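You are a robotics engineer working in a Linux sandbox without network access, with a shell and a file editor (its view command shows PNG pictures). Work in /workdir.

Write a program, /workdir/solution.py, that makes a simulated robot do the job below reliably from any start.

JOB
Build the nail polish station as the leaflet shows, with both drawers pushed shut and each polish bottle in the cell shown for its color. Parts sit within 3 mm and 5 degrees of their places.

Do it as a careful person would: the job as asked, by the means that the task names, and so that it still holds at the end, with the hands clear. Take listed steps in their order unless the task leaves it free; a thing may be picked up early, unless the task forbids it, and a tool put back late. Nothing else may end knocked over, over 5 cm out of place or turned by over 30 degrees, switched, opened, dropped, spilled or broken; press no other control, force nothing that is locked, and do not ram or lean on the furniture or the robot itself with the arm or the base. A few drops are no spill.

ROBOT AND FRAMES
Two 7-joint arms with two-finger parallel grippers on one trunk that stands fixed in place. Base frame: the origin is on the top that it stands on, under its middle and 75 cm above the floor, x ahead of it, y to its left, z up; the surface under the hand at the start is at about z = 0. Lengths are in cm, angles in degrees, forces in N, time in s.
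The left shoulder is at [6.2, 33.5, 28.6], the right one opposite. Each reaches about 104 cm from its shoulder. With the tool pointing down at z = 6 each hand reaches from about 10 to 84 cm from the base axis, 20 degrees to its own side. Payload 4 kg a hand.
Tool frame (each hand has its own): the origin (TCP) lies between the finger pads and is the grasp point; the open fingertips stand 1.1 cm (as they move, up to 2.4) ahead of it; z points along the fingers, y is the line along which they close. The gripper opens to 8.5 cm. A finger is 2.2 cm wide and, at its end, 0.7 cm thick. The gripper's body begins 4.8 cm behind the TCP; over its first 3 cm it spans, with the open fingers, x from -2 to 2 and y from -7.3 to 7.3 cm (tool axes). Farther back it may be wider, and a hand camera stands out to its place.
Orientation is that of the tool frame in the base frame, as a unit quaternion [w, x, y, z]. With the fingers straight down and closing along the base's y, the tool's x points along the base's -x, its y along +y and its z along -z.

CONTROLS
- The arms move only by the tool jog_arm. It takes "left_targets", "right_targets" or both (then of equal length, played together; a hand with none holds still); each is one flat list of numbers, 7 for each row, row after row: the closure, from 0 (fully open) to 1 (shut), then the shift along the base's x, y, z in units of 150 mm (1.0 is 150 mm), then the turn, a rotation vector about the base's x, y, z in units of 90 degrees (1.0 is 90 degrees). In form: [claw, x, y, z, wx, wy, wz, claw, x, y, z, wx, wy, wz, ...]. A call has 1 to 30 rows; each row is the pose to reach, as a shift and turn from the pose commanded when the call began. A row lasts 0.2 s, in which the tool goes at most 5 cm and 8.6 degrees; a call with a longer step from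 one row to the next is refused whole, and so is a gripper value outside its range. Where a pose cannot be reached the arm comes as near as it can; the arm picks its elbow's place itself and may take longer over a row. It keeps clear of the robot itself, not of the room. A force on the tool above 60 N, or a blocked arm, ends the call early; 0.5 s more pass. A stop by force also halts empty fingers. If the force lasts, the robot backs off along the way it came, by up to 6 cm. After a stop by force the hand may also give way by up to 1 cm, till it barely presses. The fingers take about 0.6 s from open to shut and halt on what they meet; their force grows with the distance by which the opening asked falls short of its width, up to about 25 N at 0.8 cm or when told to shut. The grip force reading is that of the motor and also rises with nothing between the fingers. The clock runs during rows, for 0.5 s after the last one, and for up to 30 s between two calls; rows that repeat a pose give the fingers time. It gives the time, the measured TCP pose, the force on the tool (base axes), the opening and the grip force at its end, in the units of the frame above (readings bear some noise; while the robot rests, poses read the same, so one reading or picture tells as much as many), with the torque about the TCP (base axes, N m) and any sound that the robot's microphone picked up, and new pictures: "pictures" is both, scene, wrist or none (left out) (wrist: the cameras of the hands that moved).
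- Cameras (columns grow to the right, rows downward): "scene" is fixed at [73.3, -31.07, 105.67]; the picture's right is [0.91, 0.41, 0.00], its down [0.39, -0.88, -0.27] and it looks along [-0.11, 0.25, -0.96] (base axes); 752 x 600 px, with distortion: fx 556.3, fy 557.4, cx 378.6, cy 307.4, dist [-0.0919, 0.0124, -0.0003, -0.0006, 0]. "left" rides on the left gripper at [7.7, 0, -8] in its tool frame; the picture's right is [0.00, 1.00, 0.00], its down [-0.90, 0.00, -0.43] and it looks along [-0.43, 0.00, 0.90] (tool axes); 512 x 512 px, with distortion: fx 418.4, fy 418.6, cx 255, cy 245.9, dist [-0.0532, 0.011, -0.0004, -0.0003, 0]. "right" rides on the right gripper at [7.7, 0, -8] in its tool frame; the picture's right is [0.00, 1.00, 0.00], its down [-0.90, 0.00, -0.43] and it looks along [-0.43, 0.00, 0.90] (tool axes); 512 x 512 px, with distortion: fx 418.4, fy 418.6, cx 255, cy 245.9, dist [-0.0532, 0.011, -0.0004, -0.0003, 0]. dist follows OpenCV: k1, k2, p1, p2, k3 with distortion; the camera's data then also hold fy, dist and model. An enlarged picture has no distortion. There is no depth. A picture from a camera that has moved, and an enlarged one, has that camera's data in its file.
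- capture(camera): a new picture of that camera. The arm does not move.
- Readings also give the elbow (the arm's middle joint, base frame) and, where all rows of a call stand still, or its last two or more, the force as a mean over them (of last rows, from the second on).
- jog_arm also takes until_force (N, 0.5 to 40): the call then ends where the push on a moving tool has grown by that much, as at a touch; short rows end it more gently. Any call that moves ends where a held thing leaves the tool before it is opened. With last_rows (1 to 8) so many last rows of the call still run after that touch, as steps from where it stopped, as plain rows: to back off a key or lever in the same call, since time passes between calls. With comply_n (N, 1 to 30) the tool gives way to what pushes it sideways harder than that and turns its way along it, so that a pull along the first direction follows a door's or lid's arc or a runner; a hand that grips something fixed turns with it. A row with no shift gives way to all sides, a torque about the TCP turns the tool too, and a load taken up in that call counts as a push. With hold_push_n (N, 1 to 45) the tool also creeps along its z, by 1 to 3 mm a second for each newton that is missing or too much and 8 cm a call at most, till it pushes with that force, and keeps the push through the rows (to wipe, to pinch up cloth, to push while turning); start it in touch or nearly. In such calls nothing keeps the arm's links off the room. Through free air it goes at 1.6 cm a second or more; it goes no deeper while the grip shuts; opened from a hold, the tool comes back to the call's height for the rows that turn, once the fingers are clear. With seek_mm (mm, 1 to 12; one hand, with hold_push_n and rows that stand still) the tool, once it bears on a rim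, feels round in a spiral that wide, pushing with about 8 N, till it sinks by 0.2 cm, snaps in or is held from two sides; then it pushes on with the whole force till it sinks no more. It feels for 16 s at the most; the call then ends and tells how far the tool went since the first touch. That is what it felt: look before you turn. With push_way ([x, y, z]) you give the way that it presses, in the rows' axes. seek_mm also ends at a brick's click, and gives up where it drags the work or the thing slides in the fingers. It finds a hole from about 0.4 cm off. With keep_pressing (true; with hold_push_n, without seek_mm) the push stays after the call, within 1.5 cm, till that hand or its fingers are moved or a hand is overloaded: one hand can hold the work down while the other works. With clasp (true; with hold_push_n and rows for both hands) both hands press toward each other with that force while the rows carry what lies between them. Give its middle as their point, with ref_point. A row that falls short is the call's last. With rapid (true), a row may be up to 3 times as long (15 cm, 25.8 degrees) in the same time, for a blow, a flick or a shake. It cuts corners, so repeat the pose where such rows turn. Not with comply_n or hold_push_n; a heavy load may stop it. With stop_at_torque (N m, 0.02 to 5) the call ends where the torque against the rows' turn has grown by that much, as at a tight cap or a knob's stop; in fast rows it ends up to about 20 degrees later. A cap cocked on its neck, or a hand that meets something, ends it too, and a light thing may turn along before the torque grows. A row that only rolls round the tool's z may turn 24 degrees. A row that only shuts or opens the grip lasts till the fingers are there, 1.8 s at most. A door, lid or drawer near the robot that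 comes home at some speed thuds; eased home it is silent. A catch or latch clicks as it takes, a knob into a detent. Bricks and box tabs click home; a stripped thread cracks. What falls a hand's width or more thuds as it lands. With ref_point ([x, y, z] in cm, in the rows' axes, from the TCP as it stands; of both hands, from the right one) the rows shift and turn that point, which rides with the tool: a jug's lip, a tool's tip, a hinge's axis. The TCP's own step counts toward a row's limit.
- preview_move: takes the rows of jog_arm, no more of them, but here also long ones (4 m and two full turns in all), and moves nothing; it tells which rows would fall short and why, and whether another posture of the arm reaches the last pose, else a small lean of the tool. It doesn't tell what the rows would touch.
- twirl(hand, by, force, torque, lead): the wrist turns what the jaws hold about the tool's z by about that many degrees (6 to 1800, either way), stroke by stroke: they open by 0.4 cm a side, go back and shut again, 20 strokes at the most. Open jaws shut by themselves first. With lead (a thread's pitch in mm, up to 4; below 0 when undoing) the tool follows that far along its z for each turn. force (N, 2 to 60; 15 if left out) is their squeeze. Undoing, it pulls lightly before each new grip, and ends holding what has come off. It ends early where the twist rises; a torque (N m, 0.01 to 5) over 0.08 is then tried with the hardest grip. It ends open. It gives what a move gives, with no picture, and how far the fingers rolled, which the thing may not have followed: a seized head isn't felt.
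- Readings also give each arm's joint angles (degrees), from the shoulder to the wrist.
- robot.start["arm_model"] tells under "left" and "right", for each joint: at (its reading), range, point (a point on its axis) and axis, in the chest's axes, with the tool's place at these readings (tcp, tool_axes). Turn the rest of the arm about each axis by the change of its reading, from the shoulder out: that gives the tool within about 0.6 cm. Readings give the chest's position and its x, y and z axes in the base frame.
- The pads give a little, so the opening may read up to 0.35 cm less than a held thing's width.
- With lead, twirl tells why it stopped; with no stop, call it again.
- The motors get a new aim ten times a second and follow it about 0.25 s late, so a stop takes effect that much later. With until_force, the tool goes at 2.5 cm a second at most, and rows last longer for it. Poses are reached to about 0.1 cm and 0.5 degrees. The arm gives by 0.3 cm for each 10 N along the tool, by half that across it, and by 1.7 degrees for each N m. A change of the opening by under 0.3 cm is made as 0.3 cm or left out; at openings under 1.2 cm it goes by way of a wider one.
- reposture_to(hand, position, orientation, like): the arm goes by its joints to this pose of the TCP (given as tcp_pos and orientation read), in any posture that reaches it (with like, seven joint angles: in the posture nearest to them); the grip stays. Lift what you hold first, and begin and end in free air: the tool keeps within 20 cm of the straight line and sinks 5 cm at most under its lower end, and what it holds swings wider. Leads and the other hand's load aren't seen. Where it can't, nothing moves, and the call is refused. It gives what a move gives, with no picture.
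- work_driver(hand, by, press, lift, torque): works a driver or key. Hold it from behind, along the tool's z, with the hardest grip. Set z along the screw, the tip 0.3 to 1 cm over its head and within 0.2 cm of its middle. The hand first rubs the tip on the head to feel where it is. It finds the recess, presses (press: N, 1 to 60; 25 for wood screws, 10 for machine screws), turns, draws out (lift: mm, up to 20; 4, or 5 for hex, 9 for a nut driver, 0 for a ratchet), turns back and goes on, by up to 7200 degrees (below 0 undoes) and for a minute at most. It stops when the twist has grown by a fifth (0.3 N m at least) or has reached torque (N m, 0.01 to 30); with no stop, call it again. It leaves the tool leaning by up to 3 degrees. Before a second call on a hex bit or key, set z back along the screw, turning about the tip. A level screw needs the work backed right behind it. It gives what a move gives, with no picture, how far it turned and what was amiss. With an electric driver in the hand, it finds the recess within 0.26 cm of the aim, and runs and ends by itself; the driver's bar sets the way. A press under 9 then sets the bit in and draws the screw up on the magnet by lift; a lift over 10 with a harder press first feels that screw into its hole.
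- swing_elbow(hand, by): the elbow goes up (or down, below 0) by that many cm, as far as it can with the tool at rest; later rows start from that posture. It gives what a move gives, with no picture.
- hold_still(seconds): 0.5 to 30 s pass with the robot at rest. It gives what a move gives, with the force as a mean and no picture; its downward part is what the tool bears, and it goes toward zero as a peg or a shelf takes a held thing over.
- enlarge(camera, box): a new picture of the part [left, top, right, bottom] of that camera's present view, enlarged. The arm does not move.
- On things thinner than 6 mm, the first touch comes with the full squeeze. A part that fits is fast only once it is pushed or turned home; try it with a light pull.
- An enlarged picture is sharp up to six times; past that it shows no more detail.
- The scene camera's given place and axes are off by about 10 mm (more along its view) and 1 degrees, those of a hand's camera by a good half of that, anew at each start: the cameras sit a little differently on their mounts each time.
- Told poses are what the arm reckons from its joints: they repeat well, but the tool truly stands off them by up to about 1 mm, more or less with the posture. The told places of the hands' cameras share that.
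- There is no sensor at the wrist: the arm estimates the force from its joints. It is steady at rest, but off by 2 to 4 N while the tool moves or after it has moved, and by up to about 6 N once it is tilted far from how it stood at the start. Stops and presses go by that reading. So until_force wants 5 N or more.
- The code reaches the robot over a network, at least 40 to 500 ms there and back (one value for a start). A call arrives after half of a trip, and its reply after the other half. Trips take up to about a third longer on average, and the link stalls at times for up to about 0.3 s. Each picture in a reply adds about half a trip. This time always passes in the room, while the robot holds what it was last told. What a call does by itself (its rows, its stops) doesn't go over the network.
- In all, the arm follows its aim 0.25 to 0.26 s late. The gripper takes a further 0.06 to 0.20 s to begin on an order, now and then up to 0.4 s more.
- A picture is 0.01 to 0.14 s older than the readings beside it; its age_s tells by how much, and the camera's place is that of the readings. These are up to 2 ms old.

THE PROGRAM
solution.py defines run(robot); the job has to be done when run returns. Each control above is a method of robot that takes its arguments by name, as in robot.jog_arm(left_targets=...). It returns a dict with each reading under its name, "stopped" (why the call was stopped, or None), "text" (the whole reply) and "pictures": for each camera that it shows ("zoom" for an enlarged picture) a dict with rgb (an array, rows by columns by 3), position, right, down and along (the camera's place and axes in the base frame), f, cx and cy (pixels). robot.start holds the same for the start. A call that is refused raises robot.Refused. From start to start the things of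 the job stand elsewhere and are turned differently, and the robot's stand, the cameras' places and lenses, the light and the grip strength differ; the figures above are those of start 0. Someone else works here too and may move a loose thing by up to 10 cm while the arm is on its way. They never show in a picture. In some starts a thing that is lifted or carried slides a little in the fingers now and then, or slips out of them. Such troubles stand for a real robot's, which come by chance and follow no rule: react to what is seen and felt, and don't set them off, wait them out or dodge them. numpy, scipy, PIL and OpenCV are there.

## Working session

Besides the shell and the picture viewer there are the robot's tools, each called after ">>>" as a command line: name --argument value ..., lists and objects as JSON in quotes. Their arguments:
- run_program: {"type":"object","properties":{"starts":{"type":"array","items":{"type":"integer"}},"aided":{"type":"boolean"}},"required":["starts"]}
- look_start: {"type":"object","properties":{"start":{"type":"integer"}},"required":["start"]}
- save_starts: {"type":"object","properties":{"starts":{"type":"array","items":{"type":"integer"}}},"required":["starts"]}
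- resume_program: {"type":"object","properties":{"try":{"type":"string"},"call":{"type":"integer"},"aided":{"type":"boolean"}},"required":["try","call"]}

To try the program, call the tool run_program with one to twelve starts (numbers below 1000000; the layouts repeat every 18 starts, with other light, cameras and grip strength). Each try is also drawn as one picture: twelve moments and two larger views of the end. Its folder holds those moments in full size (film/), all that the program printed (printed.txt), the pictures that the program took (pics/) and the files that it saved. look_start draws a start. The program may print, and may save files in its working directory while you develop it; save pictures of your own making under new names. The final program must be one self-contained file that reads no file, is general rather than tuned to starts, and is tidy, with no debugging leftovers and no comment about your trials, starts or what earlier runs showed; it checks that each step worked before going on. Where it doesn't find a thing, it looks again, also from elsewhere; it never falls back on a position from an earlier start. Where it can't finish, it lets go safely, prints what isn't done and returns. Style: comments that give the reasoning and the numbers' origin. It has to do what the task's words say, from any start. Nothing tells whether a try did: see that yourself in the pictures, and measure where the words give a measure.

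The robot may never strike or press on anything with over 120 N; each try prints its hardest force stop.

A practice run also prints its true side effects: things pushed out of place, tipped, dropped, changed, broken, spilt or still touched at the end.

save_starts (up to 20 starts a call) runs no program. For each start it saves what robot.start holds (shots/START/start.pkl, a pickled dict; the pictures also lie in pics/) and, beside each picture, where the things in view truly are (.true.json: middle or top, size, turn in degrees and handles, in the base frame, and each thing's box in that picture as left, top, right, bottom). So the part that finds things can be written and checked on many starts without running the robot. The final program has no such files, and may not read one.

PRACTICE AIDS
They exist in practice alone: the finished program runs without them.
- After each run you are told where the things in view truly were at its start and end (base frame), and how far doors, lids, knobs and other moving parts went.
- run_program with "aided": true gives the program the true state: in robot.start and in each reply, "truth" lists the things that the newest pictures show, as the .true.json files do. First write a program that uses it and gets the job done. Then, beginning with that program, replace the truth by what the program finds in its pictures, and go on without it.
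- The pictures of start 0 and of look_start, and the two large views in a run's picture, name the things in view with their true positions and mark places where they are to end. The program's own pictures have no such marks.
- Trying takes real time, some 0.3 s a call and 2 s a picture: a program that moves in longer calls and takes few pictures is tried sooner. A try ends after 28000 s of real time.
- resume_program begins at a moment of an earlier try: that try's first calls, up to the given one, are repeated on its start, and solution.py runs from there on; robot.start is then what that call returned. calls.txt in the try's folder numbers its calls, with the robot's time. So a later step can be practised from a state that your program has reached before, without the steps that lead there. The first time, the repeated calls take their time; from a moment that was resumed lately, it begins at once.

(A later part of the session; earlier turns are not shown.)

View /workdir/v/a.jpg

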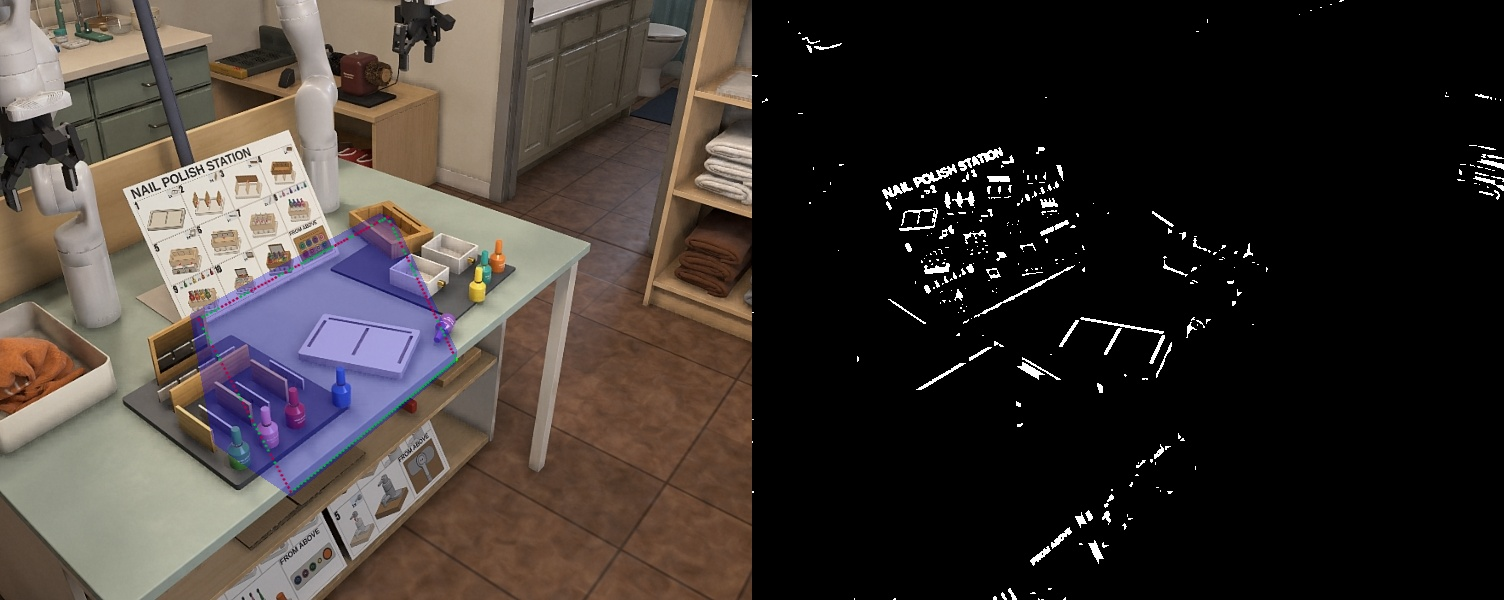

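```bash
cd /workdir && ls && wc -l src/*.py && cat t34.py && cat mk.sh && grep -n "def find_leaflet" -A95 src/g_find.py
```

```text
cat.py
dbg.py
dev.py
devtail.py
drop.py
drop1.py
dv.py
e1.py
e2.py
e3.py
e4.py
e5.py
ed.py
exp.py
full.py
mk.sh
pics
runs
scene_mounts.pkl
shots
solution.py
src
src_024
src_026
src_029
src_032
src_034
src_035
src_036
src_039
start0
stress.py
t1.py
t10.py
t11.py
t12.py
t13.py
t14.py
t15.py
t16.py
t17.py
t18.py
t19.py
t2.py
t20.py
t21.py
t22.py
t23.py
t24.py
t25.py
t26.py
t27.py
t28.py
t29.py
t3.py
t30.py
t31.py
t32.py
t33.py
t34.py
t4.py
t5.py
t6.py
t7.py
t8.py
t9.py
tools.py
top.py
v
x1.py
x2.py
xlib.py
   126 src/a_geom.py
   225 src/b_shapes.py
   326 src/c_vision.py
   266 src/d_arm.py
   168 src/e_room.py
    99 src/f_look.py
   181 src/g_find.py
   335 src/h_survey.py
   276 src/i_plan.py
   410 src/j_handle.py
   150 src/k_mend.py
   290 src/l_build.py
  2852 total
exec(open('t29.py').read().split("if __name__=='__main__':\n  for run")[0])
run='039_start86'; P=picno(run); c=min(P); print(c,P[c])
v=pic(run,P[c]); 
class J(Surveyor):
    def __init__(s): s.things=[]
j=J(); j.find_leaflet(v); print(to_vector(j.leaflet.pose))
grey = v.smooth.mean(axis=2)
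ground = cv2.morphologyEx(grey, cv2.MORPH_CLOSE, np.ones((7, 7)))
ink = np.float32((grey < 0.85 * ground) & (ground > np.percentile(grey, 70)))
im=overlay(v,[j.leaflet]); m=cover(v,[j.leaflet]); im[m]=im[m]*0.7+(0,0,70)
strip([im,np.uint8(np.dstack([ink*255]*3))],'v/a.jpg',2)
#!/bin/sh
# mk.sh [extra files]: development build
cd /workdir; cat src/[a-z]_*.py devtail.py "$@" > solution.py
```

```bash
cd /workdir && cat src/h_survey.py
```

```text
# --------------------------------------------------------------------------
# What is where on the table.
# --------------------------------------------------------------------------

FLAT = (1, 1, 0.1, 0.3, 0.3, 3)     # spreads of a pose that is roughly known and lies flat
LOOSE = (1, 1, 0.6, 4, 4, 4)        # of one that may also lean on the edge of the mat
FALLEN = (0.3, 0.3, 0.3, 0.7, 0.7, 0.7)     # of a loose plate, whose lean a single view can't tell
STANDING, LYING = (0.5, 0.5, 0.1, 1, 1, 0.1), (0.15, 0.5, 0.5, 10, 2, 0.1)      # of a bottle


class Surveyor(Looker):
    """Finds the things, and finds them again when they have moved."""

    surveyed = False

    def survey(self):
        """Find everything, and how each camera really sits."""
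        self.things = list(self.trunk)
        for hand in self.hands:     # nothing on the table is known yet: go over all of it
            hand.line(raised(hand.tool, max(40 - hand.tool[2, 3], 0)))
        self.clear_view()
        view = self.picture()
        self.scene_cast = view.cast = colour_cast(view)
        self.find_leaflet(view)
        self.base = self.add('base', BASE)
        self.locate(self.base)
        for hand in self.hands:
            self.calibrate(hand)
            self.park(hand)

        # The base, now well known, places the scene camera; rack and mat give its tilt and scale.
        view = self.picture()
        self.find_rack(view)
        seen = Thing('base', BASE, self.base.pose)
        search([view], seen, moves(x=(4, 0.25), y=(4, 0.25), rz=(3, 1.5)), 0.25)
        correction = self.base.pose @ inverse(seen.pose)
        self.scene_mount.pose = inverse(view.told) @ correction @ view.pose
        views = [view] + [self.close_up(None, thing.corners) for thing in (self.base, self.rack)]
        for each in views:
            each.mount = self.scene_mount
        for thing in (self.rack, self.mat, self.leaflet):
            thing.believe(correction @ thing.pose, (2, 2, 0.05, 0.1, 0.1, 3))
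        fit([(each, thing) for each in views for thing in (self.base, self.rack, self.mat)],
            [self.scene_mount, self.rack, self.mat], self.things, (1, 0.6, 0.4, 0.25, 0.15, 0.1))
        self.fit_leaflet(view)
        self.find_basket(view)
        self.tray = self.add('tray', TRAY)
        self.drawers = [self.add('drawer', DRAWER) for _ in range(2)]
        self.bottles = {colour: self.add(f'{colour} bottle', BOTTLE) for colour in COLOURS}
        for thing in self.loose():
            self.find_in(view, None, thing) or self.locate(thing)
        self.surveyed = True

    def add(self, name, shape, pose=NOWHERE):
        self.things.append(Thing(name, shape, pose))
        return self.things[-1]

    def loose(self):
        return [thing for thing in self.standing() if thing.shape in (TRAY, DRAWER, BOTTLE) and not thing.holder]

    def floor_at(self, x, y, margin=0.0):
        """The height of what a thing at that place stands on."""
        heights = [thing.shape.size[2] for thing in self.things if thing.shape in (RACK, MAT, BASE)
                   and box_distance((x, y, 0.5), thing.pose, thing.shape.boxes) < margin]
        return max(heights, default=0.0)

    def lies_open(self, thing):
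        """Whether a thing is a plate that has fallen over, and not so that its foot is caught in a slot of the rack."""
        x, y, _ = min(thing.corners, key=lambda corner: corner[2])
        return thing.shape in PLATES and lean_of(thing.pose) > (70 if self.floor_at(x, y) == RACK.size[2] else 30)

    def clear_view(self):
        for hand in self.hands:
            self.park(hand)

    def calibrate(self, hand):
        """Find how the camera sits on its mount, from its own fingers and from the base seen from four sides."""
        hand.set_gap(FULL_GAP)
        for _ in range(3):
            centre, views = apply(self.base.pose, (0, 0, BASE_TOP)), []
            heading = np.degrees(np.arctan2(*(centre - hand.chain.shoulder)[1::-1]))
            # From one elevation alone, a twist of the camera would look like a turn of the base.
            for side, elevation in ((50, 45), (130, 90), (230, 90), (310, 45)):
                poses = (camera_on(centre, heading + side + aside, elevation + steeper, 30)
                         for steeper in (0, 15) for aside in (0, 25, -25))
                if self.go_and_see(hand, poses):
                    views.append(hand.picture())
            if self.fit_mount(hand, views):
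                hand.cast = np.median([colour_cast(view) for view in views], axis=0)
                return
            self.locate(self.base)
        raise Trouble(f'the {hand.name} camera gets no clear view of the base')

    def fit_mount(self, hand, views):
        """Fit the base in each view alone, then find the one mount and base that explain them all."""
        base, start, shown = self.base, levelled(self.base.pose, 0), {}
        for view in views:
            view.mount = hand.mount
            seen = Thing('base', BASE, start, (2, 2, 2, 2, 2, 3))
            search([view], seen, moves(x=(4.5, 0.3), y=(4.5, 0.3), z=(2, 0.5), rz=(4, 2)), 0.4)
            fit([(view, seen)], [seen], reaches=(0.4, 0.4, 0.25, 0.15, 0.08))
            TRACE('seen', seen, [], support(view, seen)[0])  # DEV
            if support(view, seen)[0] > 0.75:
                shown[view] = view.project(seen.corners)
        if len(shown) < 3:
            return False

        def misses(change):
            base.pose, hand.mount.pose = start @ from_vector(change[:6]), from_vector(change[6:])
            pixels = [view.project(base.corners) - corners for view, corners in shown.items()]
            return np.r_[np.ravel(pixels) / 3, change / np.r_[FLAT, hand.mount.spread]]

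        misses(least_squares(misses, np.zeros(12)).x)
        base.believe(levelled(base.pose, 0), FLAT)
        # The base alone leaves the fingers up to 4 mm off, enough to strain a part in its slot.
        pairs, offsets = [], []
        for view in shown:
            pads = Thing('pads', OPEN_PADS, view.told @ inverse(CAMERA))
            seen = Thing('pads', OPEN_PADS, pads.pose)
            search([view], seen, moves(x=(0.6, 0.06), y=(0.6, 0.06), z=(0.6, 0.1)), 0.06)
            pairs += [(view, base), (view, pads)]
            offsets.append((inverse(seen.pose) @ pads.pose)[:3, 3])
        hand.mount.pose = inverse(CAMERA) @ shift(*np.median(offsets, axis=0)) @ CAMERA @ hand.mount.pose
        fit(pairs, [base, hand.mount], reaches=(0.4, 0.3, 0.25, 0.15, 0.08, 0.06))
        TRACE('calibrate', base, views, to_vector(hand.mount.pose), to_vector(base.pose), [support(*pair)[0] for pair in pairs])  # DEV
        return np.mean([support(view, thing, within=0.2)[0] for view, thing in pairs]) > 0.8

    def find_leaflet(self, view):
        """Of the outlines that would suit the leaflet, its own is the one around all the print."""
        grey = view.smooth.mean(axis=2)
        ground = cv2.morphologyEx(grey, cv2.MORPH_CLOSE, np.ones((7, 7)))
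        ink = np.float32((grey < 0.85 * ground) & (ground > np.percentile(grey, 70)))
        poses, printed = sweep(view, LEAFLET, range(1, 26, 4), 1.0, count=40), []
        for pose in poses:
            outline = cv2.convexHull(view.project(apply(pose, LEAFLET.points)).astype(np.int32))
            printed.append(np.sum(ink * cv2.fillConvexPoly(np.zeros_like(ink), outline, 1)))
        self.leaflet = self.add('leaflet', LEAFLET, poses[np.argmax(np.array(printed) > 0.85 * max(printed))])
        self.fit_leaflet(view)

    def fit_leaflet(self, view):
        self.leaflet.believe(levelled(self.leaflet.pose, 0), (2, 2, 0.2, 2, 0.3, 3))
        fit([(view, self.leaflet)], [self.leaflet], reaches=(1.5, 1, 0.6, 0.4))

    def find_rack(self, view):
        """Rack and mat are dark slabs of about one size. The rack is the one with the flat parts."""
        self.rack = self.add('rack', RACK)
        self.plates = [self.add(name, shape) for name, shape, _ in RACKED]
        for plate, (_, _, seat) in zip(self.plates, RACKED):
            plate.sit_in(self.rack, seat)
        slabs, tried = sweep(view, MAT, [0.8], 0.7, 0.2, count=24), []
        for pose in slabs[:8]:      # each slab is listed in up to four turns
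            self.rack.believe(levelled(pose, 0), FLAT)
            search([view], self.rack, moves(x=(1.5, 0.25), y=(2, 0.25), rz=(3, 1)), 0.25, self.things)
            fit([(view, self.rack)], [self.rack], self.things)
            tried.append((support(view, self.rack, self.things)[0], self.rack.pose))
        share, self.rack.pose = max(tried, key=lambda entry: entry[0])
        TRACE('rack', self.rack, [view], [entry[0] for entry in tried])  # DEV
        mats = [pose for pose in slabs if apart(pose, self.rack.pose)[0] > 20]
        if share < 0.55 or not mats:
            raise Trouble('the rack with the flat parts and the mat are not to be seen')
        # The table's edge against the dark floor looks like a slab's too. The mat has the rack's colour.
        logs = np.log(view.smooth + 4)
        logs -= np.median(logs[cover(view, [self.rack])], axis=0)
        slate = (np.abs(logs.mean(axis=2)) < 0.4) & (np.ptp(logs, axis=2) < 0.15)

        def likeness(pose):
            inside = cover(view, [Thing('mat', MAT, pose)])
            beside = (cv2.dilate(np.uint8(inside), np.ones((21, 21))) > 0) & ~inside
            return slate[inside].sum() - slate[beside].sum()

        alike = np.array([likeness(pose) for pose in mats])
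        self.mat = self.add('mat', MAT, levelled(mats[np.argmax(alike >= 0.6 * alike.max())], 0))
        fit([(view, self.mat)], [self.mat], reaches=(1, 0.6, 0.4))

    def find_basket(self, view):
        """The basket is white like much else, but the towel in it is the one large orange patch."""
        _, _, sizes, centres = cv2.connectedComponentsWithStats(np.uint8(coloured(view, 'orange')))
        if len(sizes) > 1 and sizes[1:, cv2.CC_STAT_AREA].max() > 1200:     # about 40 square cm
            x, y, _ = view.on_plane(centres[1 + sizes[1:, cv2.CC_STAT_AREA].argmax()], 5.0)
            self.add('basket', BASKET, shift(x, y) @ turn('z', yaw_of(self.rack.pose)))

    def locate(self, thing):
        """Find a thing wherever it is: by the scene camera, else by the hands' from all over the table."""
        if thing.holder:
            return self.locate(thing.holder)
        self.clear_view()
        if not thing.lost:
            if thing.shape in (BASE, RACK, TRAY, DRAWER) and self.settle(
                    [self.close_up(None, box_about(thing.middle, thing.radius + 2))], thing, 1.5):
                return
            thing.lose()
        if self.find_in(self.picture(), None, thing):
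            return
        spots = [np.array((x, y, 0.0)) for x in (25, 50, 75) for y in (-45, -15, 15, 45)]
        for spot in sorted(spots, key=lambda spot: np.linalg.norm(spot - thing.last[:3, 3])):
            hand = self.hands[int(spot[1] < 0)]
            if self.go_and_see(hand, self.viewpoints(hand, spot[None], (60, 80), (45,))):
                if self.find_in(self.picture(hand), hand, thing):
                    return
            self.park(hand)
        raise Trouble(f'the {thing.name} is nowhere to be seen')

    def find_in(self, view, hand, thing):
        """Look for the thing all over a view that the camera still has. Returns whether it is there."""
        if thing.shape is BOTTLE:
            found = self.find_bottle(view, thing) and self.find_bottle(self.close_up(hand, box_about(thing.middle, 6)), thing)
        elif thing.shape in PLATES:
            found = any(self.find_plate(spot, thing) for spot in self.strange_spots(view, hand, thing))
        else:
            found = self.find_upright(view, hand, thing)
        if not found:
            thing.pose = NOWHERE
        return found

    def find_upright(self, view, hand, thing):
        # Once the tray is on the base, it is the tray that shows from above.
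        roof = next((rider for rider in thing.riders if rider.shape is TRAY), thing)
        lift = roof.seat[2, 3] if roof.holder else 0.0 if thing.shape in (BASE, RACK) else 0.5
        top = roof.shape.size[2]
        for pose in sweep(view, roof.shape, [top], 0.3, lift):
            roof.pose = pose
            if thing.riders and apart(thing.pose, thing.last)[1] > 90:      # nudged, perhaps, but not turned round
                roof.pose = pose @ turn('z', 180)
            # One like it, or anything else that is known to be there, rules the place out.
            if all(box_distance(apply(pose, (0, 0, top / 2)), other.pose, other.shape.boxes) > 0
                   and apart(pose, other.pose)[0] > 5 for other in self.standing(thing)
                   if other.shape not in (MAT, RACK, BOTTLE, *PLATES) and not other.holder):
                close = self.close_up(hand, box_about(thing.middle, thing.radius))
                if self.settle([close], thing, 1.0):
                    if thing.shape is DRAWER:   # its rim is the same both ways round; its knob tells the front
                        thing.pose = max(thing.pose, thing.pose @ turn('z', 180), key=functools.partial(brass, close))
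                    return True
        return False

    def strange_spots(self, view, hand, plate):
        """Where a view shows something that may be the lost plate, the nearest to its last place first."""
        per_cm = view.focal[0] / view.pose[2, 3]
        patches = cv2.blur(np.maximum(strange(view, self.standing(plate)), 0), (int(3 * per_cm),) * 2)
        # On edge it hardly shows from above. But it stays on edge only if it fell no way at all.
        last = np.r_[plate.last[:2, 3], 2.0]
        spots = [] if hand else [(10.0, last)]
        for _ in range(3):
            _, peak, _, pixel = cv2.minMaxLoc(patches)
            cv2.circle(patches, pixel, int(plate.radius * per_cm), 0, -1)
            spot = view.on_plane(np.array(pixel), 2.0)
            if peak > 0.3 and self.within_table(spot) > -15:
                spots.append((np.linalg.norm(spot - last), spot))
        return [spot for _, spot in sorted(spots, key=lambda entry: entry[0])]

    def find_plate(self, spot, plate):
        """Look at a spot from three sides for a plate that lies, leans or stands there."""
        plate.pose, views, room = NOWHERE, [], box_about(spot + UP, plate.radius)
        hand = self.hands[int(spot[1] < 0)]
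        self.clear_view()
        scene = self.close_up(None, box_about(spot, plate.radius + 3))
        for _ in range(2):
            def merit(eye):
                return min(np.linalg.norm(unit(eye - spot) - unit(view.pose[:3, 3] - spot)) for view in [scene] + views)
            if self.go_and_see(hand, self.viewpoints(hand, room * (1, 1, 0) + 2 * UP, (55, 70), (22 + plate.radius,),
                                                     [self.body(self.other(hand))], merit)):
                views.append(self.picture(hand))
        return self.fit_plate(views + [scene], spot, plate)

    def fit_plate(self, views, spot, plate):
        others, mounts = self.standing(plate), [view.mount.pose for view in views]
        plate.pose = levelled(plate.last, self.floor_at(*plate.last[:2, 3]))
        search(views, plate, moves(x=(2, 0.25), y=(2, 0.125), z=(0.8, 0.8), rz=(20, 2)), 0.2, others)
        fallen = match_patches(views, [strange(view, others) for view in views], plate.shape, spot)
        best = (0.0, NOWHERE)
        for guess in (plate.pose, fallen, fallen @ upturned(plate.shape)):
            for view, mount in zip(views, mounts):
                view.mount.pose = mount
            plate.believe(guess, (1, 1, 1, 8, 5, 5))
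            track(views, plate, [(moves(x=(0.6, 0.15), y=(0.6, 0.15), z=(0.6, 0.15), rx=(8, 4)), 0.15)], others)
            shares = [share for share, count in (support(view, plate, others, 0.08) for view in views) if count > 30]
            TRACE('plate', plate, views, to_vector(plate.pose), shares)  # DEV
            # It mustn't be one of its kind that is known already.
            if len(shares) > 1 and min(shares) > 0.55 and all(
                    box_distance(plate.middle, other.pose, other.shape.boxes) > 0.1 for other in others
                    if other.shape in PLATES):
                # Only the notches tell top from bottom. Without any, the upper edge is the top.
                best = max(best, (np.mean(shares) + 0.02 * plate.pose[2, 2], plate.pose), key=lambda entry: entry[0])
        plate.pose = best[1]
        if self.lies_open(plate):       # from so far off, it may seem to lie up to 4 mm inside the ground
            plate.pose = raised(plate.pose, np.clip(max(self.floor_at(x, y) - z for x, y, z in plate.corners), 0, 0.4))
        return best[0] > 0.7

    def find_bottle(self, view, bottle, within=None):
        """Find a bottle by its colour, if asked only near where it was. Returns whether it is there."""
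        allowed = ~cover(view, [thing for thing in self.things if thing.shape in (LEAFLET, BASKET)])
        if within:
            allowed &= cover(view, [Thing('', Shape([[around(0, 2 * within)] * 3]), shift(*bottle.middle))])
        # Seen from aside, a standing bottle covers much the same patch as a lying one: the edges decide.
        best, others = (0.0, bottle.pose), self.standing(bottle)
        guesses = [(overlap, self.grounded(view, pose)) for overlap, pose
                   in spot_bottle(view, bottle.name.split()[0], self.floor_at, allowed) if overlap > 0.35]
        if within and guesses:
            guesses.append((max(overlap for overlap, _ in guesses), bottle.pose))
        for overlap, pose in guesses:
            if np.linalg.norm(pose[:2, 3] - (40, 0)) < 75:      # things beyond the table have colours too
                bottle.believe(pose, STANDING if lean_of(pose) < 45 else LYING)
                fit([(view, bottle)], [bottle], others, (0.5, 0.3, 0.2, 0.12, 0.08))
                score = overlap + support(view, bottle, others)[0]
                TRACE('bottle', bottle, [], lean_of(pose), overlap, score - overlap)  # DEV
                best = max(best, (score, bottle.pose), key=lambda entry: entry[0])
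        bottle.pose = best[1]
        return best[0] > 0

    def grounded(self, view, pose):
        """A bottle's pose, slid along the line of sight till it rests on what is there."""
        flask, height = apply(pose, (0, 0, 2)), 2.0 if lean_of(pose) < 45 else BOTTLE_RADIUS
        x, y, _ = view.on_plane(view.project(flask), height + 1)
        # One that stands beside a slab keeps its radius away from it: the line is drawn half way.
        return shift(*view.on_plane(view.project(flask), height + self.floor_at(x, y, BOTTLE_RADIUS / 2)) - flask) @ pose

    def settle(self, views, thing, within):
        """Fit a thing that rests within some cm of where it is thought. Returns whether it does."""
        others, before = self.standing(), thing.pose
        level = inverse(thing.pose) @ levelled(thing.pose, thing.pose[2, 3])
        search(views, thing, level @ moves(x=(within, 0.15), y=(within, 0.15), rz=(4, 2)) @ inverse(level), 0.2, others)
        if thing.shape in (BASE, RACK):     # their free height takes up the error in the camera's own
            thing.believe(levelled(thing.pose, 0), (1, 1, 3, 0.3, 0.3, 3))
        else:
            thing.believe(thing.pose, FALLEN if thing.shape in PLATES else LOOSE)
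        fit([(view, thing) for view in views], [thing], others, (0.4, 0.4, 0.25, 0.15, 0.08, 0.06))
        share, count = support(views[-1], thing, others, 0.1)
        TRACE('settle', thing, views, share, count)  # DEV
        if thing.shape in (BASE, RACK):
            thing.pose = levelled(thing.pose, 0)
        if share > 0.6 and count > 30:
            return True
        thing.pose = before
        return False
```

```bash
cd /workdir && cat src/g_find.py src/f_look.py
```

```text
# --------------------------------------------------------------------------
# Finding things anywhere in a picture.
# --------------------------------------------------------------------------

def sweep(view, shape, heights, cell, lift=0.0, count=6):
    """The upright poses, lift above the table, at which the shape's level edges fit best.

    The picture is laid flat at each of the edges' heights and turned step by step. The edges
    then run along rows and columns, and a correlation scores all places at once.
    """
    half = int(65 / cell)
    grid = np.stack(np.meshgrid(*[np.arange(-half, half + 1) * cell] * 2), axis=-1)
    size = int(np.abs(shape.points[:, :2]).max() / cell) + 1
    best = []
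    for yaw in np.arange(0, 90, 3):
        frame = shift(47, 0, lift) @ turn('z', yaw)
        scores = np.zeros((4,) + grid.shape[:2], np.float32)
        for height in heights:
            pixels = view.project(apply(frame, np.dstack([grid, np.full(grid.shape[:2], height)])))
            flat = np.log(view.colours(pixels) + 8)
            steps = [np.roll(flat, -1, axis) - np.roll(flat, 1, axis) for axis in (1, 0)]
            seen = view.inside(pixels, 3)
            rise = [np.tanh(step.mean(axis=2) / 0.2) * seen for step in steps]
            change = [np.tanh(np.linalg.norm(step, axis=2) / 0.4) * seen for step in steps]
            level = (np.abs(shape.along[:, 2]) < 0.9) & (np.abs(shape.points[:, 2] - height) < cell)
            for quarter in range(4):
                spin = turn('z', 90 * quarter)
                spots = np.round(apply(spin, shape.points[level])[:, 1::-1] / cell).astype(int) + size
                outward, polarity = apply(spin, shape.outward[level]).round(), np.sign(shape.polarity[level])
                # An edge of known sense scores by its sign; any other by running the right way.
                for channel, weights in ((rise[0], -outward[:, 0] * polarity), (rise[1], -outward[:, 1] * polarity),
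                                         (change[0] - change[1], np.where(outward[:, 0], 1, -1) * (polarity == 0))):
                    if np.any(weights):
                        kernel = np.zeros((2 * size + 1,) * 2, np.float32)
                        np.add.at(kernel, tuple(spots.T), weights)
                        scores[quarter] += cv2.filter2D(channel, -1, kernel, borderType=cv2.BORDER_CONSTANT)
        for quarter, score in enumerate(scores):
            for _ in range(3):
                _, peak, _, (column, row) = cv2.minMaxLoc(score)
                best.append((peak, frame @ shift(*grid[row, column]) @ turn('z', 90 * quarter)))
                cv2.circle(score, (column, row), int(4 / cell), 0, -1)
    poses = []
    for _, pose in sorted(best, key=lambda entry: -entry[0]):
        if len(poses) < count and all(np.any(np.array(apart(pose, kept)) > (3, 20)) for kept in poses):
            poses.append(pose)
    return poses


def colour_cast(view):
    """Gains that make white things white. The table, a pale green, is the greenest large area."""
    green = np.log(view.smooth + 4) @ (-0.5, 1, -0.5)
    table = np.median(view.smooth[green > np.percentile(green, 85)], axis=0)
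    return table[1] / table * (0.98, 1.0, 0.93)


# Range of hue and least saturation, measured on the bottles in dim and in overexposed pictures.
# Bamboo has orange's hue or nearly, but is paler.
COLOURS = {'red': (348, 370, 0.42), 'orange': (13, 30, 0.57), 'yellow': (41, 68, 0.42), 'green': (85, 150, 0.27),
           'teal': (160, 200, 0.33), 'blue': (205, 238, 0.36), 'purple': (243, 284, 0.24), 'pink': (287, 346, 0.16)}


def coloured(view, colour):
    """A mask of the pixels that have the colour."""
    # The cameras flatten what is nearly too bright, which would turn orange yellow and pink purple.
    bright = view.smooth + 1.2 * np.maximum(view.smooth - 220, 0)
    hue, saturation, value = cv2.split(cv2.cvtColor(np.float32(bright * view.cast), cv2.COLOR_RGB2HSV))
    low, high, least = COLOURS[colour]
    return ((hue - low) % 360 < high - low) & (saturation > least) & (value > 40)


def brass(view, drawer):
    """How much of the knob's place, for a drawer at that pose, has the colour of brass."""
    red, green, blue = (view.colours(view.project(apply(drawer, box_about((0, -5.9, 2.0), 0.4, 5)))) * view.cast + 10).T
    # Greener than bamboo, which may stand right beside it.
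    return np.mean((green > 1.35 * blue) & (red > green) & (red < 1.35 * green))


def cover(view, things):
    """A mask of the pixels that lie within the outlines of the things' boxes."""
    mask = np.zeros(view.rgb.shape[:2], np.uint8)
    for thing in things:
        points = apply(inverse(view.pose) @ thing.pose, box_points(thing.shape.boxes, 3))
        points = points[np.abs(points[:, :2]).max(axis=1) < 1.5 * points[:, 2]]     # in front of the lens
        if len(points):
            cv2.fillConvexPoly(mask, cv2.convexHull(view.pixels(points).astype(np.int32)), 1)
    return mask > 0


def strange(view, things):
    """For each pixel: 1 if it shows bamboo or white plastic that none of the things explains, -1 if bare ground.

    Both are told from the ground they lie on, rack, mat or table, by being lighter or warmer than it.
    """
    logs = np.log(view.smooth * view.cast + 4)
    light, warmth = logs.mean(axis=2), logs[..., 0] - logs[..., 2]
    slabs = cover(view, [thing for thing in things if thing.shape in (RACK, MAT)])
    green = np.uint8((logs @ (-0.5, 1, -0.5) > 0.025) & (logs[..., 1] > logs[..., 0]))
    green = cv2.morphologyEx(green, cv2.MORPH_OPEN, np.ones((5, 5))) > 0
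    ground = np.zeros(slabs.shape, np.uint8)    # the floor beyond the table is brown too, and says nothing
    if np.any(green | slabs):
        cv2.fillConvexPoly(ground, cv2.convexHull(cv2.findNonZero(np.uint8(green | slabs))), 1)
    marks = np.zeros(slabs.shape, np.float32)
    for region, sample, lighter in ((slabs, slabs, 0.35), ((ground > 0) & ~slabs, green & ~slabs, 0.17)):
        if sample.any():
            odd = (light > np.median(light[sample]) + lighter) | (warmth > np.median(warmth[sample]) + 0.3)
            marks[region] = np.where(odd & ~(green & slabs), 1, -1)[region]
    known = cover(view, [thing for thing in things if thing.shape not in (RACK, MAT)])
    marks[(cv2.dilate(np.uint8(known), np.ones((5, 5))) > 0) & (marks > 0)] = 0
    return marks


def match_patches(views, marks, shape, spot):
    """The pose near the spot, any way up, at which the shape covers most marked and least bare pixels.

    Thousands of poses are tried; the best are kept and scattered ever more narrowly.
    """
    chance, count, size = np.random.default_rng(0), 3000, shape.size
    inside = np.array(list(itertools.product(np.linspace(-0.46, 0.46, 13), (0.0,), np.linspace(-0.44, 0.44, 7)))) * size
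    inside[:, 1] = 0.45 * size[1] * (-1) ** np.arange(len(inside))
    marks = [cv2.GaussianBlur(each, (0, 0), 2) for each in marks]
    places = spot + chance.uniform(-1, 1, (count, 3)) * (3, 3, 1.5)
    spins = Rotation.from_quat(chance.normal(size=(count, 4)))
    for spread in np.geomspace(1, 0.04, 14):
        axes, scores = spins.as_matrix(), np.zeros(count)
        for view, each in zip(views, marks):
            pixels = np.float32(view.project(inside @ axes.transpose(0, 2, 1) + places[:, None]))
            sight = np.einsum('ni,nij->nj', unit(view.pose[:3, 3] - places), axes)
            scores += np.abs(sight) @ (size.prod() / size) * cv2.remap(each, pixels, None, cv2.INTER_LINEAR).mean(axis=1)
        best = np.argsort(-scores)[np.arange(count) % 100]
        pose = make_pose(places[best[0]], axes[best[0]]) @ shift(*-shape.middle)
        places = places[best] + chance.normal(0, spread, (count, 3))
        spins = spins[best] * Rotation.from_rotvec(chance.normal(0, 15 * spread, (count, 3)), degrees=True)
    return pose


def upturned(shape):
    """A plate's pose, in its own frame, when turned over onto its top edge."""
    return shift(0, 0, shape.size[2]) @ turn('x', 180)


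BOTTLE_RADIUS = 1.7


def lying(x, y, floor, heading):
    """The pose of a bottle that lies with its flask at (x, y), the cap toward heading."""
    return shift(x, y, floor + BOTTLE_RADIUS) @ turn('z', heading) @ turn('y', 90) @ shift(0, 0, -2)


def spot_bottle(view, colour, floor_at, allowed):
    """The poses that overlap a patch of the colour best, as (share, pose): standing, cap away, cap nearer."""
    per_cm = view.focal[0] * max(-view.pose[2, 2], 0.5) / (view.pose[2, 3] - 2.5)
    scale = min(1.0, 9 / per_cm)    # 9 pixels to the cm are enough
    per_cm *= scale
    patches = cv2.resize(np.float32(coloured(view, colour) & allowed), None, fx=scale, fy=scale,
                         interpolation=cv2.INTER_AREA)
    # Closing fills the holes that lettering and highlights leave.
    patches = cv2.morphologyEx(patches, cv2.MORPH_CLOSE, np.ones((2 * int(0.4 * per_cm) + 1,) * 2))
    peaks = cv2.blur(patches, (int(2.5 * per_cm),) * 2) - cv2.blur(patches, (int(9 * per_cm),) * 2)
    border, play, best = int(9 * per_cm), int(2.5 * per_cm), [(0.0, None)] * 3
    patches = cv2.copyMakeBorder(patches, *[border] * 4, cv2.BORDER_CONSTANT)
    for _ in range(4):
        _, peak, _, (column, row) = cv2.minMaxLoc(peaks)
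        if peak < 0.15:
            break
        cv2.circle(peaks, (column, row), int(4 * per_cm), 0, -1)
        pixel = (np.array([column, row]) + 0.5) / scale - 0.5
        x, y, _ = view.on_plane(pixel, 2.5)
        floor, window = floor_at(x, y), patches[row:row + 2 * border, column:column + 2 * border]
        for pose in [shift(x, y, floor)] + [lying(x, y, floor, heading) for heading in range(0, 360, 15)]:
            inside = np.zeros((2 * (border - play),) * 2, np.float32)
            for _, pixels in BOTTLE.hulls(view, inverse(view.pose) @ pose):
                cv2.fillConvexPoly(inside, np.int32(16 * ((pixels - pixel) * scale + border - play)), 1, shift=4)
            _, shared, _, spot = cv2.minMaxLoc(cv2.matchTemplate(window, inside, cv2.TM_CCORR))
            overlap = shared / (inside.sum() + window.sum() - shared)
            kind = 0 if lean_of(pose) < 45 else 1 + int(pose[:3, 2] @ (view.pose - pose)[:3, 3] > 0)
            if overlap > best[kind][0]:
                moved = view.on_plane(pixel + np.subtract(spot, play) / scale, 2.5) - (x, y, 2.5)
                best[kind] = overlap, shift(*moved) @ pose
    return best


# --------------------------------------------------------------------------
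# Aiming the cameras.
# --------------------------------------------------------------------------

def camera_on(point, azimuth, elevation, distance, roll=0):
    """The tool pose whose camera looks down at point, heading along azimuth."""
    camera = (turn('z', azimuth) @ turn('y', elevation - 90) @ turn('z', roll)
              @ turn('y', 25.46) @ DOWN @ CAMERA)
    # The point is to show a little above the picture's middle, clear of the fingers.
    camera[:3, 3] = point - distance * camera[:3, :3] @ unit((0, -0.1, 1))
    return camera @ inverse(CAMERA)


def frame_on(view, points):
    """The square of a view's pixels that holds the points, for an enlarged picture."""
    pixels = np.clip(view.project(points), 0, view.size)
    low, high = pixels.min(axis=0), pixels.max(axis=0)
    side = np.clip(1.15 * (high - low).max() + 16, view.size.min() / 5, view.size.min())
    corner = np.clip((low + high - side) / 2, 0, view.size - side)
    return [*corner, *(corner + side)]


class Looker(Room):
    """A room with cameras: the scene camera (hand None), and one on each hand."""

    def __init__(self, robot):
        super().__init__(robot)
        self.scene_mount = Estimate(np.eye(4), (1, 1, 2, 1, 1, 1))
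        self.scene_cast = np.ones(3)
        mounts = {'scene': self.scene_mount, **{hand.name: hand.mount for hand in self.hands}}
        self.lenses = {name: View(robot.start['pictures'][name], mount) for name, mount in mounts.items()}

    def picture(self, hand=None, box=None):
        """A picture that knows where the robot itself is in the way."""
        if hand:
            view = hand.picture(box)
        else:
            mount = Estimate(self.scene_mount.pose, (0.3, 0.3, 0.3, 0.15, 0.15, 0.3))
            view = self.link.picture('scene', mount, self.scene_cast, box)
        for arm in self.hands:
            view.blockers.append((arm.tool, finger_boxes(round(arm.gap, 1))))
            if arm is not hand:
                links = arm.chain.spheres(arm.joints)[0]
                view.blockers += [(arm.tool, HAND_BOXES),
                                  (np.eye(4), np.stack([links - LINK_RADIUS, links + LINK_RADIUS], axis=1))]
        return view

    def close_up(self, hand, points):
        """A picture of the points, enlarged where that gains anything."""
        lens = self.lenses[hand.name if hand else 'scene']
        if hand:
            lens.told = hand.tool @ CAMERA
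        box = frame_on(lens, points)
        return self.picture(hand, box if box[2] - box[0] < 0.8 * lens.size.min() else None)

    def viewpoints(self, hand, points, elevations, distances, busy=(), merit=None, ignore=()):
        """Tool poses from which the hand's camera sees the points, the best first.

        busy are postures that the other arm will take meanwhile; the last of them blocks the view.
        merit rates a camera's place beyond what it sees of the points.
        """
        centre = (points.min(axis=0) + points.max(axis=0)) / 2
        poses = [camera_on(centre, azimuth, elevation, distance, roll) for azimuth in range(0, 360, 20)
                 for elevation in elevations for distance in distances for roll in (0, 90, 180, 270)]
        ray = apply(inverse(hand.tool @ CAMERA), centre)
        if ray[2] < max(distances) + 5 and np.all(np.abs(ray[:2] / ray[2] + (0, 0.1)) < 0.2):
            poses.append(hand.tool)     # it may do to stay
        joints, spare = hand.chain.solve(poses)
        screens = [(thing.pose, thing.shape.boxes) for thing in self.standing(*ignore)
                   if np.linalg.norm(thing.middle - centre) < thing.radius + max(distances)]
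        screens += [(body.tools[-1], np.r_[finger_boxes(body.gap), HAND_BOXES]) for body in busy[-1:]]
        scores, seen = np.full(len(poses), -np.inf), {}
        for i in np.flatnonzero(spare > SPARE):
            eye = (poses[i] @ CAMERA)[:3, 3]
            place = tuple(np.round(eye / 4))
            if place not in seen:
                seen[place] = 1 - np.any([hidden(points, eye, *screen) for screen in screens], axis=0).mean()
            way = np.abs(joints[i] - hand.joints).max()
            scores[i] = (seen[place] + (merit(eye) if merit else 0) + min(spare[i], 20) / 200
                         - way / 1000 + 0.1 * (way < 3))
        for i in np.argsort(-scores)[:np.isfinite(scores).sum()]:
            body = self.body(hand, joints[i], poses[i]) if hand.held else Body(hand, joints[i], poses[i], FULL_GAP)
            if (all(body.from_body(other) > ARMS_APART for other in busy)
                    and body.from_things(self.standing(), 1.5) > 3):
                yield poses[i]

    def go_and_see(self, hand, viewpoints):
        """Take the hand to the first of the viewpoints that it has a way to. False if there is none."""
        for pose in itertools.islice(viewpoints, 6):
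            if apart(hand.tool, pose)[0] > 0.5:
                if not self.route(hand, pose):
                    continue
                self.travel(hand, pose)
            if hand.closure and not hand.held:      # open fingers hide less
                hand.set_gap(FULL_GAP)
            return True
        return False
```

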